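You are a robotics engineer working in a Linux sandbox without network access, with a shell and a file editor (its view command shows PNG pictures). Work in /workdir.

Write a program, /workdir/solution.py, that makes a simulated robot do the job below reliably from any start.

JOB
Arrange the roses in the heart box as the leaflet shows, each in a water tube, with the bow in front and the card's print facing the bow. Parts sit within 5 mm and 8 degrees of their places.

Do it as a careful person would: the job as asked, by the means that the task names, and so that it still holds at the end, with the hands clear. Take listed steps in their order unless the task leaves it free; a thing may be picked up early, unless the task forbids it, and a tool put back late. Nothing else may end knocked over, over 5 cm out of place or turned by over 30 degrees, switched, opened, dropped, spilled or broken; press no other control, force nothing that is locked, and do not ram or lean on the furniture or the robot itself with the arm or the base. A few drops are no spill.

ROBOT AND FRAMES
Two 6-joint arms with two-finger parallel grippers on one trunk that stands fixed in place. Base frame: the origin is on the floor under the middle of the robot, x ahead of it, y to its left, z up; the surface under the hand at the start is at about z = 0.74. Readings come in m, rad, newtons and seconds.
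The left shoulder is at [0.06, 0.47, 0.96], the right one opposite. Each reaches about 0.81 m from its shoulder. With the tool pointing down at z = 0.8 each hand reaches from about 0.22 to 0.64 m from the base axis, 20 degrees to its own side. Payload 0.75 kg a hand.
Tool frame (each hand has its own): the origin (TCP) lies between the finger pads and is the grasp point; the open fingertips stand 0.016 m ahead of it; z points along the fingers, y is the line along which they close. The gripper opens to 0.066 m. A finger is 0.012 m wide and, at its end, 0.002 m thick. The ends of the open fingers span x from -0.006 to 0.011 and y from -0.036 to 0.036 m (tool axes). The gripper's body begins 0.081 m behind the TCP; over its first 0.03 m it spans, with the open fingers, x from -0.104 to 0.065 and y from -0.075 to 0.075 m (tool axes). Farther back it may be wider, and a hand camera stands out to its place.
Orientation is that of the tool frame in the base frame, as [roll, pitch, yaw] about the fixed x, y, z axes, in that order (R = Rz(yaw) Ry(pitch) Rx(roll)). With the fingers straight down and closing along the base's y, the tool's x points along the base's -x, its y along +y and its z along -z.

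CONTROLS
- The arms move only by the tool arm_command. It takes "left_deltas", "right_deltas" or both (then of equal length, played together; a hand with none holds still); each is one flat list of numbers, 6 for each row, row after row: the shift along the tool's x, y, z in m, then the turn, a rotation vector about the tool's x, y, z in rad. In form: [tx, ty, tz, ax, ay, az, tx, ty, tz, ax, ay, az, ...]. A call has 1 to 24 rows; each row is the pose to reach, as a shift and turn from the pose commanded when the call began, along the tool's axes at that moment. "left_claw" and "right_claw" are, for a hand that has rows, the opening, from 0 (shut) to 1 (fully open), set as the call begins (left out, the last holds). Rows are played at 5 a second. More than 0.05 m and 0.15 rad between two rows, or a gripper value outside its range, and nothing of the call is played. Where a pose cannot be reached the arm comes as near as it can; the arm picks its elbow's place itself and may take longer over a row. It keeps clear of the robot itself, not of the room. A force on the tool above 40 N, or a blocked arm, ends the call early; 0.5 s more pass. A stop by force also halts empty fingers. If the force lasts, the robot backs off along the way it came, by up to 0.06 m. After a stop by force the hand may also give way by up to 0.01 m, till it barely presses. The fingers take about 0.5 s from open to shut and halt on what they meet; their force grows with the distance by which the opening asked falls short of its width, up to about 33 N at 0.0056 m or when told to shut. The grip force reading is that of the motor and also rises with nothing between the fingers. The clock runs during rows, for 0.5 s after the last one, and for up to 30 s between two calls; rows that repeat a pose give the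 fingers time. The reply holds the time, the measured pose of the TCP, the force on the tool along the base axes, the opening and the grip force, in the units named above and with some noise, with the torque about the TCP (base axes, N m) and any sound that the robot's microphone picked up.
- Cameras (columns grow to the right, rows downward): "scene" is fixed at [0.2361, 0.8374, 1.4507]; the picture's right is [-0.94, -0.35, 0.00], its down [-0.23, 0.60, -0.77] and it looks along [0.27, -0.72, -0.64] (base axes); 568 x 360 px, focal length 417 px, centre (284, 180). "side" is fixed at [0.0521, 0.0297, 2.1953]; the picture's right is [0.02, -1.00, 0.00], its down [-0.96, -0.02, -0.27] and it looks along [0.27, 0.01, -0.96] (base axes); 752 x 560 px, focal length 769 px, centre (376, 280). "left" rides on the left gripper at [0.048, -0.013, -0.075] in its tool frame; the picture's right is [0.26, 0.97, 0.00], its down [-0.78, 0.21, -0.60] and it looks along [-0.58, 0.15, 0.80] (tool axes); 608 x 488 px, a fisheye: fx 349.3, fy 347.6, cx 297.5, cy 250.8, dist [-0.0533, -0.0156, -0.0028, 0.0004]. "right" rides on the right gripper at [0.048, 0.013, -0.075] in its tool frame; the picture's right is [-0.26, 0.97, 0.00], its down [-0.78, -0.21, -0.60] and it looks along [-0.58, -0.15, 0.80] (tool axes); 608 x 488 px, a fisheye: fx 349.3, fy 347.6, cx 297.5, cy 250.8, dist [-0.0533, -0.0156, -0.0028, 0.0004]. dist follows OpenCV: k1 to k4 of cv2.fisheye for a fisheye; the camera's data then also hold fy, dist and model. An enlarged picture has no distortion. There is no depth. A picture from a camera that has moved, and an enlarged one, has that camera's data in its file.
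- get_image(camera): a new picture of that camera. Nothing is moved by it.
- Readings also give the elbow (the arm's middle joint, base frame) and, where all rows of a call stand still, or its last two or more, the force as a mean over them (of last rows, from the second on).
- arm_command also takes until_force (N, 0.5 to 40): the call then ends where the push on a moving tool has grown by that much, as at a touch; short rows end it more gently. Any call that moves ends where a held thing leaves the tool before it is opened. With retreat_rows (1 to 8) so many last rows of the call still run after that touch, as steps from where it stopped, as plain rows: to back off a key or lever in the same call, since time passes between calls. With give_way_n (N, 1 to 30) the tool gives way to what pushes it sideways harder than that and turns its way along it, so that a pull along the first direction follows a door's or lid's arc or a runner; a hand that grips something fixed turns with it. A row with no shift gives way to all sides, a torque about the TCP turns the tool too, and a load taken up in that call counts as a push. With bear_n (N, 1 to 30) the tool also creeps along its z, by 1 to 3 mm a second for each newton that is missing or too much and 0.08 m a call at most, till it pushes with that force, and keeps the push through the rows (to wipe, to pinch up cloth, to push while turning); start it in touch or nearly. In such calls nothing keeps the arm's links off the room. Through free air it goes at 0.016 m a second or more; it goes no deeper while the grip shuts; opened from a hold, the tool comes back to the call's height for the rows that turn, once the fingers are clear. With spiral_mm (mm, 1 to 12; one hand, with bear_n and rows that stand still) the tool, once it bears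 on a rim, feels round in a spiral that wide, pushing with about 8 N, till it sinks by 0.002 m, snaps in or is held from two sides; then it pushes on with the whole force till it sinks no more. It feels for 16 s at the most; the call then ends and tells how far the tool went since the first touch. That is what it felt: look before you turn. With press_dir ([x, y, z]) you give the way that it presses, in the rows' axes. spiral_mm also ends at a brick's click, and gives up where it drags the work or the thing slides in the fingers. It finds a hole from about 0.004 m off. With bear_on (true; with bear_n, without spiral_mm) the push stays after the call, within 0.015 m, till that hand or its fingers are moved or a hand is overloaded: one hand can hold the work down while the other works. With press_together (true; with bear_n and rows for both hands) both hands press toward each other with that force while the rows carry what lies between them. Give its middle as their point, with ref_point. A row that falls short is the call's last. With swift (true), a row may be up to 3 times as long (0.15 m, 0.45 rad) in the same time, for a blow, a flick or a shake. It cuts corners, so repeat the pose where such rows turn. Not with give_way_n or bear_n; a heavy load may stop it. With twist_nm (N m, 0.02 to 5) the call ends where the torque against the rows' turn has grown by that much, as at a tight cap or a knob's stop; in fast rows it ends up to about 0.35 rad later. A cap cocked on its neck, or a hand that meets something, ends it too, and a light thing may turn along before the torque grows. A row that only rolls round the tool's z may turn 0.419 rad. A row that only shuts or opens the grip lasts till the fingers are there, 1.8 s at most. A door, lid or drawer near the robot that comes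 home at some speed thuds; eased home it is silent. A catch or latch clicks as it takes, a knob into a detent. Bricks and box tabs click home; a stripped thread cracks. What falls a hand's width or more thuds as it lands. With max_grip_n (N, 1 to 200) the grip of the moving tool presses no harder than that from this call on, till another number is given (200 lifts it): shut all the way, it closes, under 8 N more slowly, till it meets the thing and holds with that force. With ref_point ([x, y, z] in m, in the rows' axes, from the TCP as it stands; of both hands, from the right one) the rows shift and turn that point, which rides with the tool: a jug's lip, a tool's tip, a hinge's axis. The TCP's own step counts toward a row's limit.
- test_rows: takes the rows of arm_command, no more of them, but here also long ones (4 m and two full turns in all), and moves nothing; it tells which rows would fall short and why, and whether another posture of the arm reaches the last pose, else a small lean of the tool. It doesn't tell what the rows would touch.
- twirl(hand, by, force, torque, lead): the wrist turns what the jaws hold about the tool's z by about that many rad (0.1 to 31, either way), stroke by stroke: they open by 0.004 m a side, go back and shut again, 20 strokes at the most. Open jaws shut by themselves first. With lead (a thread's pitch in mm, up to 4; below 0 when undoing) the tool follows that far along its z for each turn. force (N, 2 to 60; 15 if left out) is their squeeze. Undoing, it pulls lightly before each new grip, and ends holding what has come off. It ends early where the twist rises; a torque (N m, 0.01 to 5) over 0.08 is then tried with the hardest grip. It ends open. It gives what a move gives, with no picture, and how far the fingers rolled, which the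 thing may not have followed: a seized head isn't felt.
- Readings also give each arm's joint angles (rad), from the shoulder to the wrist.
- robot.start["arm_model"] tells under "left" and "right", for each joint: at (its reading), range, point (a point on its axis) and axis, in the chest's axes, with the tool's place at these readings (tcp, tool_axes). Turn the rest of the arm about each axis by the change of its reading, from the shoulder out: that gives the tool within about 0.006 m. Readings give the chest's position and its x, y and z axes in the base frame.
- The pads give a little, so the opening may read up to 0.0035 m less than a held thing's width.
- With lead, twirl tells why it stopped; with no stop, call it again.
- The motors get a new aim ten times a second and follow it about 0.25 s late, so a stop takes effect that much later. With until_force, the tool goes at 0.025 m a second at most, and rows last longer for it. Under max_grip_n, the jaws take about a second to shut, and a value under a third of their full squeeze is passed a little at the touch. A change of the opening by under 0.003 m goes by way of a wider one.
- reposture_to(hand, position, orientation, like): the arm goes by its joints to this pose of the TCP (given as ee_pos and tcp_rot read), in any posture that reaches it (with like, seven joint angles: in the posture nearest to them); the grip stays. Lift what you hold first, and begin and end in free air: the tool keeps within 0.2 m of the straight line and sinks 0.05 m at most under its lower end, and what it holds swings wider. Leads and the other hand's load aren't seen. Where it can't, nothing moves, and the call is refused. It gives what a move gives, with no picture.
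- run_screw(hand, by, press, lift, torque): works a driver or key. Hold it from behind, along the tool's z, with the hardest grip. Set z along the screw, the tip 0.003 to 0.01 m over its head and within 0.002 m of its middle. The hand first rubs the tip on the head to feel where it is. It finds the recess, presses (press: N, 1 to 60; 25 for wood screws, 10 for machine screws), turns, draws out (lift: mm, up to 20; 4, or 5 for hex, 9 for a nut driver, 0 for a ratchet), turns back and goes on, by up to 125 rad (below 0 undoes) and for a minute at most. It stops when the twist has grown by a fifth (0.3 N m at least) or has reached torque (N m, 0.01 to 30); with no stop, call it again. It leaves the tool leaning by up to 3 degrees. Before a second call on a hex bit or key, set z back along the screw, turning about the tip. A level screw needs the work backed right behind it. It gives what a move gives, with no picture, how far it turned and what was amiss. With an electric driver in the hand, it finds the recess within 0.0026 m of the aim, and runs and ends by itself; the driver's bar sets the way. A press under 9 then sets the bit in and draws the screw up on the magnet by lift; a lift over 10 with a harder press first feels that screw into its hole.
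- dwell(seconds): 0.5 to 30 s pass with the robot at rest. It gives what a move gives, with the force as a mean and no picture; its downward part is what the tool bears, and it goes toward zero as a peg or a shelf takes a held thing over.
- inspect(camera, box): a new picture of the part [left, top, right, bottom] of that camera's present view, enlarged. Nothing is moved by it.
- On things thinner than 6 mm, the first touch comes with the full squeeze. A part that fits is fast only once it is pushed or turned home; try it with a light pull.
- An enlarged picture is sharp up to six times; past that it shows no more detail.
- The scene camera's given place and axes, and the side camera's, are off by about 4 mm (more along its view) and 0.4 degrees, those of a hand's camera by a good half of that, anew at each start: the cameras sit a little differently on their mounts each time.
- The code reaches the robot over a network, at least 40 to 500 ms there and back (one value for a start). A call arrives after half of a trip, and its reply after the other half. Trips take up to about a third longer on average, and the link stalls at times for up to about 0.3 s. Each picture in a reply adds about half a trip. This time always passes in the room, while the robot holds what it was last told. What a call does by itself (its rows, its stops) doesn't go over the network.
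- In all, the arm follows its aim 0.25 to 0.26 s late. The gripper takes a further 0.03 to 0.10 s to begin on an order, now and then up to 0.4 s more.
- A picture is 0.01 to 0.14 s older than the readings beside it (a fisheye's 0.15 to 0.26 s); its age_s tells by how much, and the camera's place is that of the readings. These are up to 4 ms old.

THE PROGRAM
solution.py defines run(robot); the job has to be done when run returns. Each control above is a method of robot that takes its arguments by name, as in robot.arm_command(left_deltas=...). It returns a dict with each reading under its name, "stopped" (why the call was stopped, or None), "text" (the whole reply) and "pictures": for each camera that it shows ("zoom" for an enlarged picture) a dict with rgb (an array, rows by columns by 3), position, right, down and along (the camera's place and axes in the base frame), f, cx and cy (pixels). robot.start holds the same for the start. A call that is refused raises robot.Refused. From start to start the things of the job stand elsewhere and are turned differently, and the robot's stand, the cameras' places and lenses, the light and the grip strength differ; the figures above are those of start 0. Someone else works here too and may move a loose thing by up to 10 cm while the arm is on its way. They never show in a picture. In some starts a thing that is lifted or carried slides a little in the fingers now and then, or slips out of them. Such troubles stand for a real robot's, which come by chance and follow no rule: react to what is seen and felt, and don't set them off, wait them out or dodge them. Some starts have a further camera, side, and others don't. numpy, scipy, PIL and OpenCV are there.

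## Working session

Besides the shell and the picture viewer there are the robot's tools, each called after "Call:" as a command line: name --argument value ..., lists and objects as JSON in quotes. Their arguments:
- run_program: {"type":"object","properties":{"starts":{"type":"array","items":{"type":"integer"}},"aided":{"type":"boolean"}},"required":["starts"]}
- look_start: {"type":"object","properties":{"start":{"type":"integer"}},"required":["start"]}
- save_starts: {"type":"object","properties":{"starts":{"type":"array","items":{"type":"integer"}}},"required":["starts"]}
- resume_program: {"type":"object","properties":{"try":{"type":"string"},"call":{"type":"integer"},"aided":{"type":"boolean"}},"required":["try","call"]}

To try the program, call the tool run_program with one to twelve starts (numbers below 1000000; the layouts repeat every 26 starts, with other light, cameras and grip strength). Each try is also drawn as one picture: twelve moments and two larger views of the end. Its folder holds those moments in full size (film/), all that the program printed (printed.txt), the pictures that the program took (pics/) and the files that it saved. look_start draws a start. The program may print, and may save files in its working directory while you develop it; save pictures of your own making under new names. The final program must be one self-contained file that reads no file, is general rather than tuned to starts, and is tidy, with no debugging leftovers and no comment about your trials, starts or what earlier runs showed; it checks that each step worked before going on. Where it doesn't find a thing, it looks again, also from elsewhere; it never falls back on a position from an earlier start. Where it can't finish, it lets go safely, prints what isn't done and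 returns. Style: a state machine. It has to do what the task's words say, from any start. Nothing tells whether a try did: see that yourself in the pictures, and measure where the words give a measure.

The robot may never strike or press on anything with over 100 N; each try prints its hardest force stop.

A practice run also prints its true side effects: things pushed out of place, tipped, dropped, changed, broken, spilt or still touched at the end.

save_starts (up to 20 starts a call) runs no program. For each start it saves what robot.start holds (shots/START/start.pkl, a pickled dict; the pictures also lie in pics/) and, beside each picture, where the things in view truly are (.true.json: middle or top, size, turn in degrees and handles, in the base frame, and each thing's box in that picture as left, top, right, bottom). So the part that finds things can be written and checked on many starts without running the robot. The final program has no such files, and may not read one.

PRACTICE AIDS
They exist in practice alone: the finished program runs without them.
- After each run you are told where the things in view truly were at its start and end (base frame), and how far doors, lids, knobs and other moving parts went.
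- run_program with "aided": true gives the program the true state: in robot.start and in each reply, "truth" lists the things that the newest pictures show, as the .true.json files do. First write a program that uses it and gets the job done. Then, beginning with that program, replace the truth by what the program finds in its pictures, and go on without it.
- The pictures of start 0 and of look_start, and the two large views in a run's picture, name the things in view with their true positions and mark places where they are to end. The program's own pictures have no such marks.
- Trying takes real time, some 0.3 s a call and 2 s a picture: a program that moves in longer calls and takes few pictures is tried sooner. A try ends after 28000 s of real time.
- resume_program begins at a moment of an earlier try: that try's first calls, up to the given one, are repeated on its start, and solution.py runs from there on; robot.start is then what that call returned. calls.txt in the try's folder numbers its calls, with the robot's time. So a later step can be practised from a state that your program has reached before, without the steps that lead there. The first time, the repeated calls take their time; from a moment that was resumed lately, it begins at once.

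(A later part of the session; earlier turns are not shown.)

```bash
cd /workdir; sed -n 1,330p src/f_job.py
```

```text
# ---------------------------------------------------------------- the job

# In the leaflet's order: colour, socket, and the hand's turn that keeps its fingers off the clip and the other blooms.
BOUQUET = [("white", 0, 0), ("pink", 1, 0), ("pink", 2, 0), ("red", 3, -45), ("red", 4, 45), ("red", 5, 0), ("red", 6, 0), ("red", 7, 0)]
TUBE_ORDER = [3, 4, 5, 6, 0, 1, 2, 7]
STATIONS = [(0.36, 0.46), (0.36, 0.32), (0.26, 0.24), (0.24, 0.10), (0.40, 0.14), (0.46, 0.28), (0.30, 0.0), (0.22, 0.38), (0.42, 0.60)]
BOX_OUTLINE = heart(70.5 * MM, 0, 12 * MM)
PICKS = {HOLDER: frame(HOLDER_HOLE + UP * HOLDER.length), BOW: frame(BOW_HOLE + UP * BOW.length, -UP * 90 * DEG)}
FOOTPRINTS = {"box": (0.115, 0.118), "tube rack": TUBE_RACK[:2], "pick block": PICK_BLOCK[:2] + (0, 12 * MM)}


@dataclass(eq=False)
class Step:
    name: str
    part: Part
    seat: Seat
    place: np.ndarray  # the mouth that the part goes into, in the box's frame
    take: Callable  # the state that fetches the part
    colour: str = None

    @property
    def home(self):
        return raised(self.place, self.part.length - self.seat.depth)


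class Job:
    """A state machine: each state does one thing, checks it and gives the next state; trouble leads to `recover`."""

    def __init__(self, robot):
        self.robot, self.left, self.right = robot, Hand(robot, "left"), Hand(robot, "right")
        self.at = {}
        self.view = self.glimpse = self.spare = self.relay = self.lent = self.trouble = None
        self.stock = list(TUBE_HOLES)
        self.roses, self.done = [], []
        self.steps = [
            Step("the insert", INSERT, None, None, self.take_insert),
            *[Step(f"tube {number + 1}", TUBE, SOCKET, frame(SOCKETS[socket] + UP * SOCKET_RIM), self.take_tube)
              for number, socket in enumerate(TUBE_ORDER)],
            Step("the card holder", HOLDER, SQUARE, frame(CLEFT_SOCKET), self.take_pick),
            *[Step(f"rose {number + 1} ({colour})", ROSE, CAP, frame(SOCKETS[socket] + UP * CAP_TOP, UP * turn * DEG), self.take_rose, colour)
              for number, (colour, socket, turn) in enumerate(BOUQUET)],
            Step("the bow", BOW, SQUARE, frame(POINT_SOCKET, -UP * 90 * DEG), self.take_pick),
            Step("the card", CARD, SLOT, frame(CLEFT_SOCKET + UP * (HOLDER.length + HOLDER.top - SQUARE.depth), -UP * 90 * DEG), self.find_card)]

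    @property
    def step(self):
        return self.steps[0]

    def run(self):
        state, visits = self.survey, Counter()
        while state:
            visits[state, len(self.steps)] += 1
            try:
                state = state() if visits[state, len(self.steps)] <= 5 else self.give_up()
            except (Trouble, self.robot.Refused) as trouble:
                state, self.trouble = self.recover, trouble

    def advance(self):
        self.done.append(self.steps.pop(0))
        return self.step.take if self.steps else self.review

    def other(self, hand):
        return self.right if hand is self.left else self.left

    def use(self, hand):
        """Gives a hand the middle of the table."""
        self.other(hand).park()
        self.note_clutter()
        return hand

    def load(self):
        """The tops of the parts that are in the box, in its frame."""
        return [carry(step.home, step.part.body[-1]) for step in self.done if step.seat]

    def note_clutter(self):
        """Tells the hands what stands about on the table, the step's own part aside."""
        if "tube rack" in self.at:
            box = self.at["box"]
            solids = [carry(box, solid) for solid in self.load() + [heart(70 * MM, BOX_RIM)]]
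            solids += [carry(self.at["pick block"] @ PICKS[step.part], solid) for step in self.steps[1:] if step.part in PICKS for solid in step.part.body]
            solids += [carry(rose, ROSE.body[-1]) for rose in self.roses]
            solids += [carry(raised(self.at["card block"], CARD_MIDDLE), CARD_SOLID)] * (len(self.steps) > 1)
            self.left.clutter = self.right.clutter = np.vstack([filled(solid) for solid in solids])

    def show(self, hand):
        """Has the other hand's camera measure how a part hangs whose tip is out of the hand's own picture."""
        watcher, point = self.other(self.use(hand)), np.array([0.42, 0.1 * hand.shoulder[1], 1.03])
        hand.travel(tool_pose(point, hand.bearing(point), 20 * DEG))
        views = [watcher.view_of(hand.part.ends(hand.held).mean(0), 0.3, tilt=30 * DEG, margin=90 * MM), hand.look()]
        fit = best_fit(lambda pose: [edges for view in views for edges in hand.part.edges(view, pose, 0)], hand.swings(60), slack(2, 0.5, 2, 3, 6, 0))
        watcher.park()
        if fit.support < 0.45:
            raise Trouble(f"the {hand.part.name} is not to be seen in the fingers")
        hand.hold = inv(hand.pose) @ fit.pose

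    # ------------------------------------------------------------ looking

    def station_views(self, hand, stations):
        for x, y in stations:
            point = np.array([x, y * np.sign(hand.shoulder[1]), 1.06])
            hand.travel(tool_pose(point, hand.bearing(point) / 2), **({} if hand.part else hand.opening(hand.SPAN)))
            yield hand.look()

    def sweep(self, hand):
        views = list(self.station_views(hand, STATIONS[:5]))
        learn_camera(hand, views)
        return [view.again() for view in views]

    def search(self, hand, name, views, slack=LOOSE):
        """Looks for a thing in the given pictures, then all over this hand's side of the table."""
        fits = [recognise(view, name, slack) for view in views]
        more = (recognise(view, name, slack) for view in self.station_views(hand, STATIONS[2:] + STATIONS[:2]))
        for fit in chain(sorted(filter(None, fits), key=lambda fit: -fit.support ** 2 * fit.count), filter(None, more)):
            if self.confirm(hand, name, level(fit.pose), slack):
                return self.at[name]
        raise Trouble(f"the {name} is not to be seen")

    def confirm(self, hand, name, place, slack=ON_TABLE, turn=0.0, shift=0.0):
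        """Looks for a thing about a place, and notes where it is."""
        sight = SIGHTS[name]
        for _ in range(2):
            point = carry(place, sight.middle) + [0, shift, 0]
            self.view = hand.view_of(point, sight.distance + abs(shift), turn)
            fit = recognise(self.view, name, slack, place, self.load() if name == "box" else ())
            if not fit:
                return False
            place, shift = level(fit.pose), 0.0
            if norm(carry(place, sight.middle) - point) < 0.05:
                self.at[name] = place
                return True
        return False

    def find(self, hand, name):
        """Looks for a thing about where it last was, from one side after another, and then everywhere."""
        if name in self.at:
            for turn, shift in ((0, 0), (20, 0.07), (-20, -0.07)):
                if self.confirm(hand, name, self.at[name], turn=turn * DEG, shift=shift):
                    return self.at[name]
        return self.search(hand, name, [], ON_TABLE)

    def find_box(self):
        """Once the insert is in, what its sockets told of the box's pose holds, unless the rim is seen elsewhere."""
        left, before = self.use(self.left), self.at["box"]
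        self.glimpse = self.right.look()
        if self.done:
            view = left.view_of(carry(before, SIGHTS["box"].middle), SIGHTS["box"].distance)
            fit = fit_shape(lambda pose: visible(box_edges(view, pose), pose, self.load()), before, ON_TABLE)
            if fit.support > 0.48 and norm(carry(level(fit.pose) - before, BOX_OUTLINE), axis=1).max() < 10 * MM:
                return before
        return self.find(left, "box")

    def box_has_moved(self):
        """What the resting right hand's camera tells, since it last looked."""
        before, self.glimpse = self.glimpse, self.right.look()
        return box_change(before, self.glimpse, self.at["box"], self.at["rose rack"]) > 0.1

    def sightings(self, hand, name, stations):
        """Sees a thing in full from several sides."""
        for nearness, turn, tilt in stations:
            view = hand.view_of(carry(self.at[name], SIGHTS[name].middle), SIGHTS[name].distance * nearness, turn * DEG, tilt * DEG)
            fit = recognise(view, name, LOOSE)
            if fit and fit.support > 0.62:
                yield name, view.again(), inv(view.tool) @ fit.pose

    # ------------------------------------------------------------ states

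    def survey(self):
        left, right = self.left, self.right
        left.regain()
        right.regain()
        right.park()
        views = self.sweep(left)
        self.search(left, "box", views)
        self.search(left, "tubes", views)
        seen = list(self.sightings(left, "tubes", [(0.9, 30, 0), (0.7, 0, 15), (0.7, -35, -5)]))
        self.search(left, "pick block", views)
        self.search(left, "insert", views)
        seen += self.sightings(left, "insert", [(0.85, -30, 0), (0.7, 30, -5), (0.7, 0, 12)])
        left.park()
        views = self.sweep(right)
        self.search(right, "rose rack", views)
        seen += self.sightings(right, "tubes", [(0.9, -30, 0), (0.7, 0, 15), (0.7, 35, -5)])
        counts = Counter((name, view.arm) for name, view, _ in seen)
        if len(counts) < 3 or min(counts.values()) < 2 or np.sqrt(np.mean(learn_joints([left, right], seen) ** 2)) > 2.5:
            raise Trouble("the pictures of the table do not agree")
        self.at.update({name: level(view.again().tool @ local) for name, view, local in seen})
        self.search(right, "card block", [view.again() for view in views], ON_TABLE)
        self.at["tube rack"] = self.at["tubes"]
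        return self.take_insert

    def take_insert(self):
        left = self.use(self.left)
        self.find(left, "pick block")
        box, insert = self.find_box(), self.find(left, "insert")
        grasp = self.use(left).easiest_grasp(INSERT, [insert, self.dipped(box, BOX_RIM)], range(-30, 31, 10), range(10, 32, 3))
        if left.strain(insert @ grasp, INSERT.opening) < 0.8:
            self.lift_insert(grasp)
            return self.lay_insert
        self.spare = self.spare_place(grasp)
        self.lift_insert(left.easiest_grasp(INSERT, [insert, self.spare], range(0, 360, 45), range(0, 41, 5)))
        return self.set_insert_down

    def spare_place(self, grasp):
        """A free place for the insert, from which it can be taken with a given grasp."""
        left, box = self.left, self.at["box"]

        def cost(place):
            return (left.strain(place @ grasp) + 100 * max(20 * MM - self.room(place, "box", "pick block"), 0)
                    + 0.1 * norm(twist(inv(place) @ self.at["insert"])) + abs(norm((place[:3, 3] - left.shoulder)[:2]) - 0.45))

        return min((flat(box[0, 3] - x, box[1, 3] + y, yaw * DEG) for x in np.arange(-0.04, 0.21, 0.03) for y in np.arange(0.26, 0.5, 0.03)
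                    for yaw in (0, -50, 50)), key=cost)

    def set_insert_down(self):
        left = self.use(self.left)
        left.travel(raised(self.spare, 10 * MM) @ inv(left.hold), speed=0.1)
        left.bring(self.spare, speed=0.03, free=False)
        left.let_go(INSERT.opening, UP * 60 * MM)
        self.at["insert"] = self.spare
        return self.take_insert

    def lift_insert(self, grasp):
        left, insert = self.left, self.at["insert"]
        left.travel(raised(insert, 60 * MM) @ grasp)
        view = left.look()
        fit = best_fit(lambda pose: insert_edges(view, pose), around(insert, 5 * MM), ON_TABLE)
        if fit.support < 0.75:
            raise Trouble("the insert is not where it was")
        left.take(INSERT, fit.pose, grasp, 0.05)
        left.move(left.within_reach(shifted(left.pose, UP * 0.12)), speed=0.12)

    def room(self, place, *names):
        """How far a heart of the box's size at some place stays from the named things."""
        outline = carry(place, BOX_OUTLINE)
        return min(np.max(abs(carry(inv(self.at[name]), outline) - SIGHTS[name].middle)[:, :2] - FOOTPRINTS[name], axis=1).min() for name in names)

    @staticmethod
    def dipped(box, height, back=0.0, dip=12 * DEG):
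        """The insert over the box's floor with its point dipped, so that the box's corner guides it in."""
        return box @ frame((back - 0.09, 0, height), (0, -dip, 0)) @ frame((0.09, 0, 0))

    def lay_insert(self):
        left, box = self.left, self.at["box"]
        above = self.dipped(box, BOX_RIM + 25 * MM, 7 * MM) @ inv(left.hold)
        left.move(left.within_reach(at_height(above, left.pose[2, 3])), left.within_reach(above), speed=0.15)
        if self.box_has_moved():
            self.find(self.use(self.right), "box")
            self.spare = self.spare_place(inv(left.hold))
            return self.set_insert_down
        view = left.look()
        fit = best_fit(lambda pose: socket_edges(view, pose), [raised(pose, -slid * MM) for pose in left.swings(15) for slid in (0, 5, 10, 15)],
                       slack(3, 3, 3, 3, 3, 3))
        left.hold = inv(view.tool) @ fit.pose
        path = [self.dipped(box, BOX_RIM + z * MM, back * MM) for z, back in ((15, 7), (-8, 7), (-10, -2), (-48, -2))]
        left.move(*[left.within_reach(pose @ inv(left.hold)) for pose in path], speed=0.035, free=False)
        if left.held[2, 3] > path[-1][2, 3] + 12 * MM:
            raise Trouble("the insert does not go into the box")
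        way = self.way_for_box()
        path = [self.dipped(pose, 32 * MM, dip=dip * DEG) @ inv(left.hold) for pose, dip in zip(way, (4, 0))]
        left.move(*map(left.within_reach, path), speed=0.07, free=False)
        self.at["box"] = way[-1]
        left.bring(raised(way[-1], BOX_FLOOR + 6 * MM), speed=0.04, free=False)
        left.let_go(INSERT.opening, UP * 60 * MM)
        return self.check_insert

    def way_for_box(self):
        """The shortest free way along the table to where the left hand reaches every socket."""
        box, shoulder = self.at["box"], self.left.shoulder
        start = np.r_[box[:2, 3], heading(box[:, 0])]

        def room(place):
            return self.room(flat(*place), "tube rack", "pick block")

        def cost(corner, goal):
            tight = min(room(place) for place in np.vstack([np.linspace(start, corner, 12)[1:], np.linspace(corner, goal, 6)[1:]]))
            beyond = norm(goal[:2] + [0.035, -0.02] - shoulder[:2]) - 0.555
            return norm((goal - start)[:2]) + 20 * max(beyond, 0) + 100 * max(15 * MM - tight, 0) + 5 * max(30 * MM - room(goal), 0)

        ways = [(np.r_[start[0] - first, start[1] + side - near / 2, 0], np.r_[start[0] - near, start[1] + side, 0])
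                for side in np.arange(0.04, 0.45, 0.02) for near in np.arange(0, 0.13, 0.015) for first in (0, near / 2)]
        return [flat(*place) for place in min(ways, key=lambda way: cost(*way))]

    def check_insert(self):
        box = self.find_box()
        view = self.left.view_of(carry(box, (-0.02, 0, 0.04)), 0.2)
        fit = best_fit(lambda pose: socket_edges(view, pose), around(raised(box, BOX_FLOOR), 5 * MM), LOOSE / 2)
        if fit.support < 0.7 or fit.pose[2, 3] > TABLE + BOX_FLOOR + 5 * MM or fit.pose[2, 2] < np.cos(3 * DEG):
            raise Trouble("the insert does not lie flat in the box")
        self.at["box"] = level(fit.pose)
        return self.advance()

    def take_tube(self):
        left = self.use(self.left)
        if not self.stock:
            raise Trouble("no tube is left in the rack")
        tube = left.facing(carry(self.at["tube rack"], self.stock.pop(0) + UP * TUBE.length))
        tube = spun(tube, left.easiest_turn(TUBE, tube, TUBE.grasp(), range(-90, 91, 15))[1])
        left.approach(TUBE, tube, TUBE.grasp())
        left.take(TUBE, left.examine(TUBE, tube, 20 * MM), TUBE.grasp(), 26 * MM)
        return self.set_part

    def set_part(self):
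        left, step, box = self.use(self.left), self.step, self.at["box"]
        left.travel(left.hover(box @ step.place, step.seat))
        if self.box_has_moved():
            raise Trouble("the box has been moved")
        mouth = left.seat(box @ step.place, step.seat, [carry(box, solid) for solid in self.load()])
        self.at["box"] = mouth @ inv(step.place)
        return self.check_part

    def check_part(self):
        if not self.seated():
            raise Trouble(f"{self.step.name} is not in its place")
        return self.advance()

    def seated(self):
        """Whether the step's part, which the left hand is just above, sits in its place; one that stands proud is pushed home."""
        left, step = self.left, self.step
        part, depth, home = step.part, step.seat.depth, self.at["box"] @ step.home
        if part is ROSE:
            return shows_rose(left.look(ROSE.ends(home, depth), 40 * MM), home, step.colour, depth)
        if part is CARD:
            return self.centred(home)
        if part is BOW:
            left.grip(left.SPAN)
        for _ in range(2):
            misfit = left.misfit(part, home, depth)
            if misfit is None or misfit[2, 3] < 8 * MM:
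                return misfit is not None
            left.press(part, home, misfit[2, 3])
```

```bash
cd /workdir; sed -n 331,520p src/f_job.py
```

```text
            left.approach(part, raised(home, 20 * MM), part.grasp())
        return False

    def centred(self, home):
        """Whether the card is seen in the middle of the clip, with its print to the front; it is shifted there if need be."""
        left = self.left
        for _ in range(4):
            seen = card_in_clip(left.view_of(home[:3, 3], 0.18, heading(home[:, 1]) - left.bearing(home[:3, 3]), 20 * DEG, 65 * MM), home)
            if seen is None:
                return False
            misfit = inv(seen[0]) @ seen[1]
            if norm(misfit[:3, 3]) < 2.8 * MM and abs(misfit[0, 2]) < 4.5 * DEG:
                return True
            grasp = left.easiest_grasp(CARD, [home], [0], (15, 25))
            left.approach(CARD, seen[1], grasp)
            card = left.examine(CARD, seen[1], SLOT.depth)
            left.take(CARD, card, grasp, 2 * MM)
            left.settle(raised(card @ inv(misfit), MM) @ inv(left.hold), 0.8 * MM)
            left.let_go(CARD.opening, UP * 35 * MM)
        return False

    def take_pick(self):
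        left, part = self.use(self.left), self.step.part
        pick = self.find(left, "pick block") @ PICKS[part]
        left.approach(part, pick, part.grasp())
        left.take(part, left.examine(part, pick, 28 * MM), part.grasp(), 36 * MM)
        return self.set_part

    def take_rose(self):
        """Takes the nearest rose of the step's colour; holes that the first picture hides get a look of their own."""
        right, colour = self.use(self.right), self.step.colour
        roses = [right.facing(head) for head in carry(self.find(right, "rose rack"), ROSE_HOLES + UP * ROSE.length)]
        roses = [(rose, tints(self.view, carry(rose, patch(12 * MM, 7 * MM)))) for rose in roses]
        roses = [(rose, shares) for rose, shares in roses if not shares or max(shares.values()) > 0.3]
        for rose, shares in sorted(roses, key=lambda seen: (seen[1][colour] < 0.55, norm(seen[0][:3, 3] - right.shoulder))):
            if shares and shares[colour] < 0.2:
                continue
            self.roses = [other for other, _ in roses if other is not rose]
            grasp = self.use(right).easiest_grasp(ROSE, [rose, raised(rose, 20 * MM)], (0, -25, 25), range(18, 50, 4))
            right.approach(ROSE, rose, grasp)
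            if shows_rose(right.look(ROSE.ends(rose, 40 * MM), 40 * MM), rose, colour, 40 * MM):
                right.take(ROSE, rose, grasp, 46 * MM)
                return self.pass_rose
        raise Trouble(f"no {colour} rose is to be seen")

    def plan_relay(self, giver):
        """The hole and diagonal of the tube rack that suit both hands best, and the giving hand's turn about the rose."""
        plans = []
        for hole, diagonal in product(TUBE_HOLES, (-135, -45, 45, 135)):
            mouth = self.at["tube rack"] @ flat(*hole[:2], diagonal * DEG, TUBE_RACK[2])
            rose = leaning(mouth)
            taking = self.left.easiest_turn(ROSE, rose, ROSE.grasp(), range(-90, 91, 30))[0] + 5 * max(DECK_FRONT + 0.1 - rose[0, 3], 0)
            if not plans or taking < min(plan[0] for plan in plans):
                giving, turn = giver.easiest_turn(ROSE, rose, inv(giver.hold), range(-180, 180, 30))
                plans.append((giving + taking, mouth, turn))
        return min(plans, key=lambda plan: plan[0])[1:]

    def pass_rose(self):
        """Leans the rose in a hole of the emptied tube rack, which both hands reach."""
        giver = self.use(self.right if self.right.part else self.left)
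        if not giver.sees_tip:
            self.show(giver)
            self.find(giver, "tube rack")
        mouth, turn = self.plan_relay(giver)
        slant = spun(frame((2 * MM, 0, 0), (0, LEAN, 0)), turn)
        giver.travel(giver.hover(mouth @ slant, RACK_HOLE))
        mouth = giver.enter(mouth, RACK_HOLE, slant=slant)
        rose = spun(leaning(mouth), turn)
        giver.bring(rose, speed=0.03, free=False)
        self.relay = mouth
        giver.let_go(giver.SPAN, rose[:3, 2] * 40 * MM)
        return self.take_over_rose

    def take_over_rose(self):
        left, mouth = self.use(self.left), self.relay
        rose = leaning(mouth)
        solids = [carry(rose, solid) for solid in ROSE.body]
        sides = [rose @ tool_pose(-UP * 50 * MM, turn * DEG, tilt * DEG) @ left.standoff(0.2) for turn in (-90, -55, 55, 90) for tilt in (15, 25)]
        left.travel(min(sides, key=left.strain), **left.opening(left.SPAN))
        view = left.look(ROSE.ends(rose), 40 * MM)
        mouth = find_mouth(view, mouth, RACK_HOLE, solids)
        rose = None if mouth is None else find_leaning(view, mouth)
        if rose is None:
            raise Trouble("the rose does not stand where it was put")
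        turn = left.easiest_turn(ROSE, rose, ROSE.grasp(), range(-90, 91, 15))[1]
        left.approach(ROSE, spun(rose, turn), ROSE.grasp())
        closer = find_mouth(left.look([mouth[:3, 3]], 30 * MM), mouth, RACK_HOLE, solids)
        left.take(ROSE, spun(rose if closer is None else closer @ inv(mouth) @ rose, turn), ROSE.grasp(), 32 * MM)
        self.relay = None
        return self.set_part

    def find_card(self):
        """Notes the card's pose, with its print on the side of -y."""
        right = self.use(self.right)
        card = raised(self.find(right, "card block"), CARD_MIDDLE)
        right.travel(right.vantage(card[:3, 3], 0.18, heading(card[:, 1]) - right.bearing(card[:3, 3]), 15 * DEG))
        card = right.examine(CARD, card, 12 * MM)
        self.at["card"] = card if shows_print(right.look(carry(card, CARD_SOLID)), card) else spun(card, np.pi)
        return self.take_card

    def take_card(self):
        left, card = self.left, self.at["card"]
        poses = [raised(card, 20 * MM), raised(self.at["box"] @ self.step.place, CARD.length + SLOT.hover)]
        grasp = left.easiest_grasp(CARD, poses, [0], range(15, 51, 5))
        if left.strain(poses[0] @ grasp, CARD.opening) > 0.8 and not self.lent:
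            return self.lend_stand
        self.use(left).approach(CARD, card, grasp)
        left.take(CARD, left.examine(CARD, card, 12 * MM), grasp, 25 * MM)
        return self.set_part

    def lend_stand(self):
        """Stands the card with its block on the tube rack, where the left hand can take it with the print the right way."""
        places = [self.left.facing(carry(self.at["tube rack"], (0, y * MM, TUBE_RACK[2]))) for y in (-45, 0, 45)]
        place = min(places, key=lambda place: max(norm(place[:3, 3] - hand.shoulder) for hand in (self.left, self.right)))
        home = level(self.at["card"])
        self.carry_stand(home, place)
        self.lent, self.at["card"] = (place, home), raised(place, CARD_MIDDLE)
        return self.take_card

    def carry_stand(self, start, end):
        right = self.use(self.right)
        grasp = right.easiest_grasp(STAND, [start, end], (0, 180), range(0, 36, 5))
        right.travel(raised(start, 70 * MM) @ grasp, **right.opening(STAND.opening))
        right.take(STAND, start, grasp, 10 * MM)
        right.bring(at_height(start, TABLE + 55 * MM), at_height(end, TABLE + 55 * MM), raised(end, 10 * MM), speed=0.1)
        right.bring(raised(end, -MM), speed=0.02, free=False)
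        right.let_go(STAND.opening, UP * 70 * MM)

    def review(self):
        """Puts back what was borrowed, looks the blooms over and clears the hands away."""
        if self.lent:
            self.carry_stand(*self.lent)
            self.lent = None
        left, box = self.use(self.left), self.at["box"]
        view = left.view_of(carry(box, (0.06, 0, 0.12)), 0.3)
        for step in self.done:
            shares = step.colour and tints(view, carry(box @ step.home, patch(12 * MM, 7 * MM)))
            if shares and shares[step.colour] < 0.4:
                print(f"Not done: {step.name} is no longer seen in its place.")
        left.park()

    def recover(self):
        """Finds out where the step's part and its place now are, and goes on from there."""
        left, right = self.left, self.right
        left.withdraw()
        right.withdraw()
        if right.part is STAND:
            right.put_back()
        if "tube rack" not in self.at or not self.steps:
            return self.survey if self.steps else self.review
        step = self.step
        if step.part is INSERT:
            return self.lay_insert if left.part else self.take_insert
        if right.part:
            self.find(self.use(right), "tube rack")
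            return self.pass_rose
        self.find_box()
        if left.part:
            return self.set_part
        if self.relay is not None:
            before = self.at["tube rack"]
            self.relay = self.find(left, "tube rack") @ inv(before) @ self.relay
            return self.take_over_rose
        left.approach(step.part, raised(self.at["box"] @ step.place, step.part.length - step.seat.release), step.part.grasp())
        if self.seated():
            return self.advance()
        if step.part is TUBE:
            rack = self.find(left, "tube rack")
            self.stock = [hole for hole in TUBE_HOLES
                          if sample(self.view.green, self.view.project(carry(rack, circle(6 * MM, 73 * MM) + hole))).mean() > 0.5]
        return step.take

    def give_up(self):
        for hand in (self.left, self.right):
            try:
                hand.withdraw()
                if hand.part:
                    self.use(hand).put_back()
                hand.park()
            except (Trouble, self.robot.Refused) as trouble:
                print(f"The {hand.name} hand is not clear: {trouble}")
        print(f"Stopped, since {self.trouble}. Not done: {', '.join(step.name for step in self.steps) or 'the last look'}.")


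def run(robot):
    Job(robot).run()
```

```bash
cd /workdir; cat dev/off.py; echo ------; cat dev/t33.py; echo ------; cat dev/t47.py; echo -----; cat dev/t53.py; echo ----; cat dev/fits.py; echo -----; cat dev/trace.py; cat dev/ed.py; df -h /workdir | tail -1; du -sh runs; nproc
```

```text
import json,glob,pickle,sys,os
sys.path.insert(0,'/workdir/dev')
from montage import montage
for _f in sorted(glob.glob('/workdir/src/*.py')): exec(compile(open(_f).read(),_f,'exec'))
np.set_printoptions(suppress=True,linewidth=170,precision=2)
def loadpic(f):
    d=json.load(open(f[:-4]+'.json'));d['rgb']=cv2.imread(f)[:,:,::-1].copy();return d
def readpose(r,h): return frame(r[h+'_ee_pos'],Rotation.from_euler('xyz',r[h+'_tcp_rot']).as_rotvec())
import types
def FakeArm(start,name):
    a=Arm(types.SimpleNamespace(start=pickle.load(open(f'/workdir/shots/{start%26}/start.pkl','rb'))),name);a.gap=.066;return a
def draw(view,edges,pose,k=2,img=None,col=(0,255,255),gamma=.7):
    if img is None: img=cv2.resize((255*(view.raw[:,:,::-1]/255)**gamma).astype(np.uint8),None,fx=k,fy=k,interpolation=cv2.INTER_CUBIC)
    for e in edges:
        if hasattr(e,'points') and e.view is not view: continue
        P=e.points if hasattr(e,'points') else e
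        for u in view.project(carry(pose,P)):
            if abs(u).max()<5e3: cv2.circle(img,tuple(int(x) for x in ((u+.5)*k-.5)*8),8 if k>1 else 6,col,-1,cv2.LINE_AA,3)
    return img
def crop(img,view,P,k,pad=20,size=None):
    u=view.project(P);a=np.clip(u.min(0)-pad,0,view.size-10);b=np.clip(u.max(0)+pad,a+5,view.size)
    c=img[int(a[1]*k):int(b[1]*k),int(a[0]*k):int(b[0]*k)]
    if size: f=size/max(c.shape[:2]);c=cv2.resize(c,None,fx=f,fy=f,interpolation=cv2.INTER_AREA if f<1 else cv2.INTER_CUBIC)
    return c
def vv(T): return twist(T)*np.r_[[1e3]*3,[1/DEG]*3]
def dataset(start,run='008'):
    d=f'/workdir/runs/{run}_start{start}';tags=json.load(open(d+'/tags.json'));fs=[f for f in sorted(glob.glob(d+'/pics/*.png')) if '/000_' not in f]
    return [(t,f.split('_')[-1][:-4],f) for t,f in zip(tags,fs)],json.load(open(d+'/truth.json'))
S8=(0,2,8,10,11,12,16,19)
def calarm(s,n):
    a=FakeArm(s,n);a.zero,a.mount,a.gains=pickle.load(open('/workdir/out/cal2.pkl','rb'))[s][n];a.knows_fingers=True;return a
def truthposes(tr):
    tu=np.array([t['centre'] for t in tr if 'water' in t['name']]);K=(tu[3]+tu[4])/2
    H=lambda t:flat(*t['centre'][:2],(t['yaw']+90)*DEG)@frame((.0365,0,0))
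    return dict(tubes=flat(*K[:2],heading(tu[3]-tu[0])+np.pi/2),box=H(tr[0]),insert=H(tr[1]))
def ls(build,x0,reach,n=3):
    x=np.array(x0,float)
    for it in range(n):
        ms=[]
        for e,pose in build(x):
            u=e.view.project(carry(pose,e.points));keep=np.all((u>3)&(u<e.view.size-4),1)&(sample(e.view.clear,u)>.9)
            e2,f,w=match_edges(e,pose,reach/(it+1),True);ms.append((keep,e2.normals,f,w))
        r=least_squares(lambda y:np.concatenate([np.sum((e.view.project(carry(p,e.points[k]))-f)*N,1)*w for (e,p),(k,N,f,w) in zip(build(y),ms)]+[(y-x0)*.1]),x,loss='cauchy',f_scale=.5,max_nfev=12);x=r.x
    return x
import functools
@functools.lru_cache(None)
def rundata(r):
    d='/workdir/runs/'+r.replace('_','_start')
    return pickle.load(open(d+'/fits.pkl','rb')),[f for f in sorted(glob.glob(d+'/pics/*.png'),key=lambda f:int(f.split('/')[-1].split('_')[0])) if '/000_' not in f]
def load(r,i,pic=None):
    FS,P=rundata(r);F=FS[i];a=FakeArm(0,F['arm'][0]);_,a.zero,a.mount,a.gains,a.gap,a.given_mount=F['arm'];a.knows_fingers=True
    return View(a,loadpic(P[(pic or F['pic'])-1])),F
def show(ims,cols=4,size=400,labels=None):
    o=[]
    for im in ims:
        if im.dtype!=np.uint8: im=np.clip(im*255,0,255).astype(np.uint8)
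        if im.ndim==2: im=cv2.cvtColor(im,cv2.COLOR_GRAY2BGR)
        f=size/max(im.shape[:2]);o.append(cv2.resize(im,None,fx=f,fy=f,interpolation=cv2.INTER_AREA if f<1 else cv2.INTER_CUBIC))
    cv2.imwrite('/workdir/out/a.png',montage(o,min(cols,len(o)),1,labels or ['']*len(o)))
def rectify(v,pose,ys,zs,k=5,grid=10):
    Y,Z=np.meshgrid(np.arange(ys[1],ys[0],-1/k),np.arange(zs[1],zs[0],-1/k));im=sample(v.raw,v.project(carry(pose,np.dstack([0*Y,Y,Z])*MM)))[:,:,::-1].copy()
    for y in range(-200,200,grid):
        for z in range(-200,200,grid): cv2.circle(im,(int((ys[1]-y)*k),int((zs[1]-z)*k)),2 if y and z%50 else 3,(255,0,255),-1)
    return im
def loadcal(r,i,pic=None):
    "with the run's final calibration"
    v,F=load(r,i,pic);A=[G['arm'] for G in rundata(r)[0] if G['arm'][0]==F['arm'][0]][-1];v.arm.zero=A[1];return v.again(),F
def runs(*names): return [d.split('/')[-2].replace('start','') for a in names for d in sorted(glob.glob(f'/workdir/runs/{a}_*/fits.pkl'))]
------
exec(open('/workdir/dev/off.py').read())
ims=[];L=[];R={};C=[];T=[]
for d in sorted(sum((glob.glob(f'runs/{a}_*/fits.pkl') for a in sys.argv[1:]),[])):
    r=d.split('/')[1].replace('start','');FS,_=rundata(r)
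    for i,F in enumerate(FS[:-1]):
        if F['who']=='fit_held' and (FS[i+1]['who'] in('sight','find_mouth') and FS[i+1]['pic']==F['pic'] or FS[i+1]['state']=='recover' and F['support']<.5) and F['arm'][4]>.035:
            if F['state']=='pass_rose' and i%3: continue
            v,F=load(r,i);g=[F['guess']@frame(turn=(b*DEG,a*DEG,0)) for b in (0,-4,4,-8,8,-12,12,-16,16) for a in sorted(range(-30,31,3),key=abs)]
            f=best_fit(lambda p:ROSE.pointed_edges(v,p,0),g,slack(*ROSE.play));R.setdefault(F['state'],[]).append(round(float(f.support),2))
            F["state"]=="set_part" and T.append(vv(inv(F["guess"])@f.pose)[3])
            c=sample(v.rgb,v.project(carry(f.pose,np.outer(np.arange(-105,-80),UP*MM)))).mean(0);C.append(np.r_[c/c.sum(),c.sum()])
            ims.append((f.support,crop(draw(v,ROSE.edges(v,f.pose,0),f.pose,1,col=(255,0,255)),v,ROSE.ends(f.pose)[1:],1,190),crop(2*v.leafy+.3,v,ROSE.ends(f.pose)[1:],1,190),'%s %d %.2f'%(r[4:],i,f.support)))
for k,x in R.items(): print(k,len(x),np.percentile(x,[0,5,25,50,75]));print(np.round(T))
print(np.percentile(C,[2,10,50,90,98],axis=0)*[100,100,100,1]);ims.sort(key=lambda x:x[0]);ims=ims[:9]
show([x[1] for x in ims]+[x[2] for x in ims],9,170,[x[3] for x in ims]*2)
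------
src=open('/workdir/dev/t46.py').read();exec(src[:src.index('if __name__')])
R={}
for r in runs(*sys.argv[1:]):
    for i,m,part,rack,bad in isins(r):
        if part is not ROSE: continue
        v,F=load(r,i);c=rundata(r)[0][m]['pose'][:3,3]
        o=norm(v.on_level(stalk_end(v,F['pose']),c[2])-c)*1e3
        if o>(10 if rack else 7): print(r,i,rack,bad,round(o,1))
        R.setdefault(rack,[]).append(o)
for k,a in R.items(): print(k,len(a),np.percentile(a,[0,5,50,95,100]))
-----
exec(open('/workdir/dev/off.py').read())
import re
def fitsof(step,*R):
    for r in runs(*R):
        cur=''
        for l in open('/workdir/runs/'+r.replace('_','_start')+'/log.txt'):
            if l.startswith('STATE'): cur=l
            m=re.match(r' +fit#(\d+) (\S+)',l)
            if m and step in cur: yield r,int(m[1]),m[2]
if __name__=='__main__':
    S=[(r,i,w) for r,i,w in fitsof('the bow','017','018','019') if w in('examine','misfit') and rundata(r)[0][i]['support']>.45]
    print([(r[4:],i,w[0],round(float(rundata(r)[0][i]['support']),2)) for r,i,w in S])
    S=S[::2][:12];D=[load(r,i) for r,i,w in S]
    show([crop(draw(v,BOW.edges(v,F['pose'],.03),F['pose'],1,col=(255,0,255)),v,carry(F['pose'],BOW_CROWN),1,0) for v,F in D[:8]],4,400,['%s %d %s'%s for s in S])
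----
"""python3 dev/fits.py RUN_startS:i,j,k ... [-s size] [-c cols] [-w]   -> out/a.png"""
import os;os.system("rm -f /workdir/out/a.png")
import sys,glob,pickle,cv2,numpy as np
sys.path.insert(0,'/workdir/dev')
from montage import montage
def pics(d): return [f for f in sorted(glob.glob(d+'/pics/*.png'),key=lambda f:int(f.split('/')[-1].split('_')[0])) if '/000_' not in f]
def tile(d,F,size,whole=False):
    im=cv2.imread(pics(d)[F['pic']-1]);im=(255*(im/255)**.75).astype(np.uint8);u=F['px'];H,W=im.shape[:2];ins=u[((u>0)&(u<[W,H])).all(1)]
    if whole or len(ins)<2: c=np.array([W,H])/2;r=W/2
    else: c=(ins.min(0)+ins.max(0))/2;r=max(np.ptp(ins,axis=0).max()*.6,90)
    k=size/2/r;im=cv2.warpAffine(im,np.float32([[k,0,size/2-k*c[0]],[0,k,size/2-k*c[1]]]),(size,size),flags=cv2.INTER_CUBIC)
    for p in (ins-c)*k+size/2: cv2.circle(im,tuple(int(x*8) for x in p),7,(255,0,255),-1,cv2.LINE_AA,3)
    return im
if __name__=='__main__':
    a=sys.argv[1:];opt=lambda k,d:int(a[a.index(k)+1]) if k in a else d;ims=[];L=[]
    for x in a:
        if ':' not in x: continue
        r,idx=x.split(':');d='/workdir/runs/'+r.replace('_','_start');FS=pickle.load(open(d+'/fits.pkl','rb'))
        for part in idx.split(','):
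            rng=range(int(part.split('..')[0]),int(part.split('..')[1])+1) if '..' in part else [int(part)]
            for i in rng: ims.append(tile(d,FS[i],opt('-s',380),'-w' in a));L.append('%s #%d %s %.2f'%(r.split('_')[1],i,FS[i]['who'][:9],FS[i]['support']))
    cv2.imwrite('/workdir/out/a.png',montage(ims,min(opt('-c',4),len(ims)),1,L))
-----

# ---- dev instrumentation (appended for practice runs only)
import builtins,json,traceback,pickle,sys,time
np.set_printoptions(suppress=True,linewidth=200,precision=1)
_f=open('log.txt','w');_S=dict(t=0,pic=0,truth=None,call=0);_FITS=[]
def log(*a): builtins.print(*a,file=_f,flush=True)
def print(*a): builtins.print(*a);log('PRINT',*a)
def vv(T): return twist(T)*np.r_[[1e3]*3,[1/DEG]*3]
def err(a,T): return np.r_[(a.pose-T)[:3,3]*1e3,twist(a.pose@inv(T))[3:]/DEG].round(1)
class _Robot:
    def __init__(s,r): s.r=r;s.start=r.start;s.Refused=r.Refused;s.seen={}
    def __getattr__(s,k):
        def f(**kw):
            o=getattr(s.r,k)(**kw);_S['t']=o.get('time',_S['t']);_S['call']+=1
            for p in (o.get('pictures') or {}).values(): _S['pic']+=1;p['n']=_S['pic']
            if o.get('stopped'): log('  STOPPED call',_S['call'],o['stopped'][:120])
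            for l in o.get('text','').split('\n'):
                if k in('arm_command','reposture_to') and l.strip() and not l.startswith(('left_','right_','time','chest')) and 'joints allow' not in l: log('  TEXT',_S['t'],l[:200])
            if o.get('truth'): _S['truth']=o['truth']
            return o
        return f
_fit=fit_shape
def fit_shape(shape,guess,*a,**k):
    F=_fit(shape,guess,*a,**k);E=shape(F.pose);v=E[0].view;fr=sys._getframe(1)
    while fr.f_code.co_name.startswith('<'): fr=fr.f_back
    who=fr.f_code.co_name
    if who in('learn_camera','best_fit') or (who=='recognise' and F.support<.45): return F
    return _rec(F,E,guess,who+' '+str(fr.f_locals.get('name','')))
def _rec(F,E,guess,who):
    v=E[0].view
    _FITS.append(dict(who=who,pic=v.picture.get('n'),px=np.vstack([v.project(carry(F.pose,e.points)) for e in E if e.view is v]).astype('f4'),support=F.support,guess=guess,pose=F.pose,arm=(v.arm.name,v.arm.zero,v.arm.mount,v.arm.gains,v.gap,v.arm.given_mount),state=_S.get('state')))
    log('    fit#%d'%(len(_FITS)-1),who,'sup %.2f n %d'%(F.support,F.count),vv(inv(guess)@F.pose));return F
if 'best_fit' in globals():
    _best=best_fit
    def best_fit(shape,guesses,*a,**k):
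        guesses=list(guesses);F=_best(shape,guesses,*a,**k);return _rec(F,shape(F.pose),guesses[0],sys._getframe(1).f_code.co_name)
_bc=shows_rose
def shows_rose(view,P,col,hid):
    c=_bc(view,P,col,hid)
    _rec(Fit(P,tints(view,carry(P,patch(.018,.007)))[col],100*sum(tints(view,carry(P,patch(.007,hid-ROSE.length))).values()),0),[Edges(view,0,circle(.025,.005),0)],P,'bloom %s'%col)
    return c
def _wrap(cls,name,after):
    f=getattr(cls,name)
    def g(s,*a,**k):
        r=f(s,*a,**k);after(s,r,*a,**k);return r
    g.__name__=name;setattr(cls,name,g)
_wrap(Arm,'move',lambda s,r,*T,**k:(k.get('free',True) is False or norm(err(s,T[-1])[:3])>4) and log('    move',s.name,sys._getframe(3).f_code.co_name,err(s,T[-1]),'gap %.1f'%(s.gap*1e3)))
_wrap(Arm,'settle',lambda s,r,T,*a,**k:log('    settle',err(s,T)))
_wrap(Arm,'grip',lambda s,r,g,*a,**k:g==0 and log('    grip %.1f'%(s.gap*1e3)))
_wrap(Hand,'is_in',lambda s,r,*a:r or log('    NOT IN'))
_J=[]
_wrap(Arm,'play',lambda s,r,P,**k:_J.append((s.name,_S['t'],np.array([s.joints(p) for p in P[-3:]]),s.joints(s.read),getattr(getattr(s,'part',0),'name',None),sys._getframe(2).f_locals.get('free'),r)))
_lj=learn_joints
def learn_joints(arms,S):
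    m=_lj(arms,S);log('  zero',[a.zero/DEG for a in arms],'rms',np.sqrt((m**2).mean(0)),len(S));return m
import io
_ST={}
class _P(pickle.Pickler):
    def persistent_id(s,o):
        if isinstance(o,_Robot): return 'robot'
        if isinstance(o,View): return 'view'
        if isinstance(o,Step): return 'step:'+o.name
        if isinstance(o,np.ndarray) and o.shape==(488,608,3): return 'rgb'
        if isinstance(o,(Part,type,type(log))):
            for k,v in globals().items():
                if v is o: return k
def _dump(o):
    b=io.BytesIO();_P(b).dump({k:(('hand',vars(v)) if isinstance(v,Hand) else v) for k,v in vars(o).items()});return b.getvalue()
_init=Job.__init__
def _restore(job,robot,b):
    global Hand
    H=Hand;Hand=lambda *a:None;_init(job,robot);Hand=H;steps={s.name:s for s in job.steps}
    class U(pickle.Unpickler):
        def persistent_load(s,k): return robot if k=='robot' else None if k=='view' else steps[k[5:]] if k[:5]=='step:' else np.zeros((488,608,3),'u1') if k=='rgb' else globals()[k]
    for k,v in U(io.BytesIO(b)).load().items():
        if type(v) is tuple and v and type(v[0]) is str and v[0]=='hand': h=Hand.__new__(Hand);vars(h).update(v[1]);v=h
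        setattr(job,k,v)
    job.glimpse=job.right.look()
def _state(name):
    f=getattr(Job,name)
    def g(s):
        _S['state']=name;log('STATE',name,s.steps[0].name if s.steps else '','t=%.0f'%_S['t'],'call',_S['call'],'cpu %.0f'%time.process_time(),'MB',__import__('resource').getrusage(0).ru_maxrss>>10)
        _ST[_S['call']]=name,_dump(s);pickle.dump(_ST,open('states.pkl','wb'))
        try: r=f(s)
        except Trouble as t: log('  TROUBLE',t);raise
        finally: pickle.dump(_FITS,open('fits.pkl','wb'));pickle.dump(_J,open('joints.pkl','wb'))
        return HOOK(s,name,r)
    g.__name__=name;setattr(Job,name,g)
def HOOK(job,name,r): return r
for _n in list(vars(Job)):
    if _n in('survey','find_card','give_up') or _n.split('_')[0] in('take','set','lend','check','recover','lay','pass','rescue','review'): _state(_n)
def truthlog(robot,*w,cam='scene'):
    for t in robot.get_image(camera=cam).get('truth') or []:
        if any(k in t['name'] for k in w): log('  TRUTH',t['name'],t['centre'],t['yaw'],t['tilt'],t['foot_top_z'])
_run=run
def run(robot):
    try: _run(_Robot(robot));log('END t=%.0f'%_S['t'])
    except Exception: log('CRASH',traceback.format_exc()[-700:])
    pickle.dump(_FITS,open('fits.pkl','wb'))
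_bch=box_change
def box_change(*a):
    c=_bch(*a);log('    change %.3f pic %d'%(c,_S['pic']));return c
_wrap(Job,'plan_relay',lambda s,r,g:log('    relay',vv(inv(s.at['tube rack'])@r[0]),round(r[1]/DEG),vv(g.hold)))
def sub(p,*pairs):
    p='/workdir/'+p;s=open(p).read()
    for a,b in zip(pairs[::2],pairs[1::2]):
        assert s.count(a)==1,(p,s.count(a),a);s=s.replace(a,b)
    open(p,'w').write(s)
def cut(p,a,b,new):
    "replace from a up to (not including) b"
    p='/workdir/'+p;s=open(p).read();assert s.count(a)==1,(p,s.count(a),a);i=s.index(a);j=s.index(b,i+1) if b else len(s)
    open(p,'w').write(s[:i]+new+s[j:])
/dev/vda        252G  9.6G   72G  12% /
8.0G	runs
2
```

```bash
cd /workdir; ls runs
```

```text
003_start0
004_start0
005_start0
005_start1
005_start2
005_start3
006_start0
007_start0
008_start0
008_start10
008_start11
008_start12
008_start16
008_start19
008_start2
008_start8
009_start0
009_start10
009_start2
009_start8
010_start0
010_start11
010_start12
010_start2
011_start0
011_start11
011_start12
011_start19
011_start2
011_start8
012_start0
012_start2
013_start0
014_start0
014_start19
014_start2
014_start8
015_start0
015_start19
015_start8
016_start26
016_start28
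016_start34
016_start37
016_start38
016_start42
017_start11
017_start34
017_start37
017_start42
017_start52
017_start54
017_start59
017_start64
018_start108
018_start109
018_start110
018_start111
018_start113
018_start117
018_start118
018_start119
018_start121
018_start122
018_start124
018_start125
019_start130
019_start131
019_start132
019_start133
019_start138
019_start140
019_start141
019_start142
019_start146
019_start149
019_start152
019_start153
020_start200
020_start201
020_start202
020_start203
020_start204
020_start205
020_start206
020_start207
020_start208
020_start209
020_start210
020_start211
021_start212
021_start213
021_start214
021_start215
021_start216
021_start217
021_start218
021_start219
021_start220
021_start221
```

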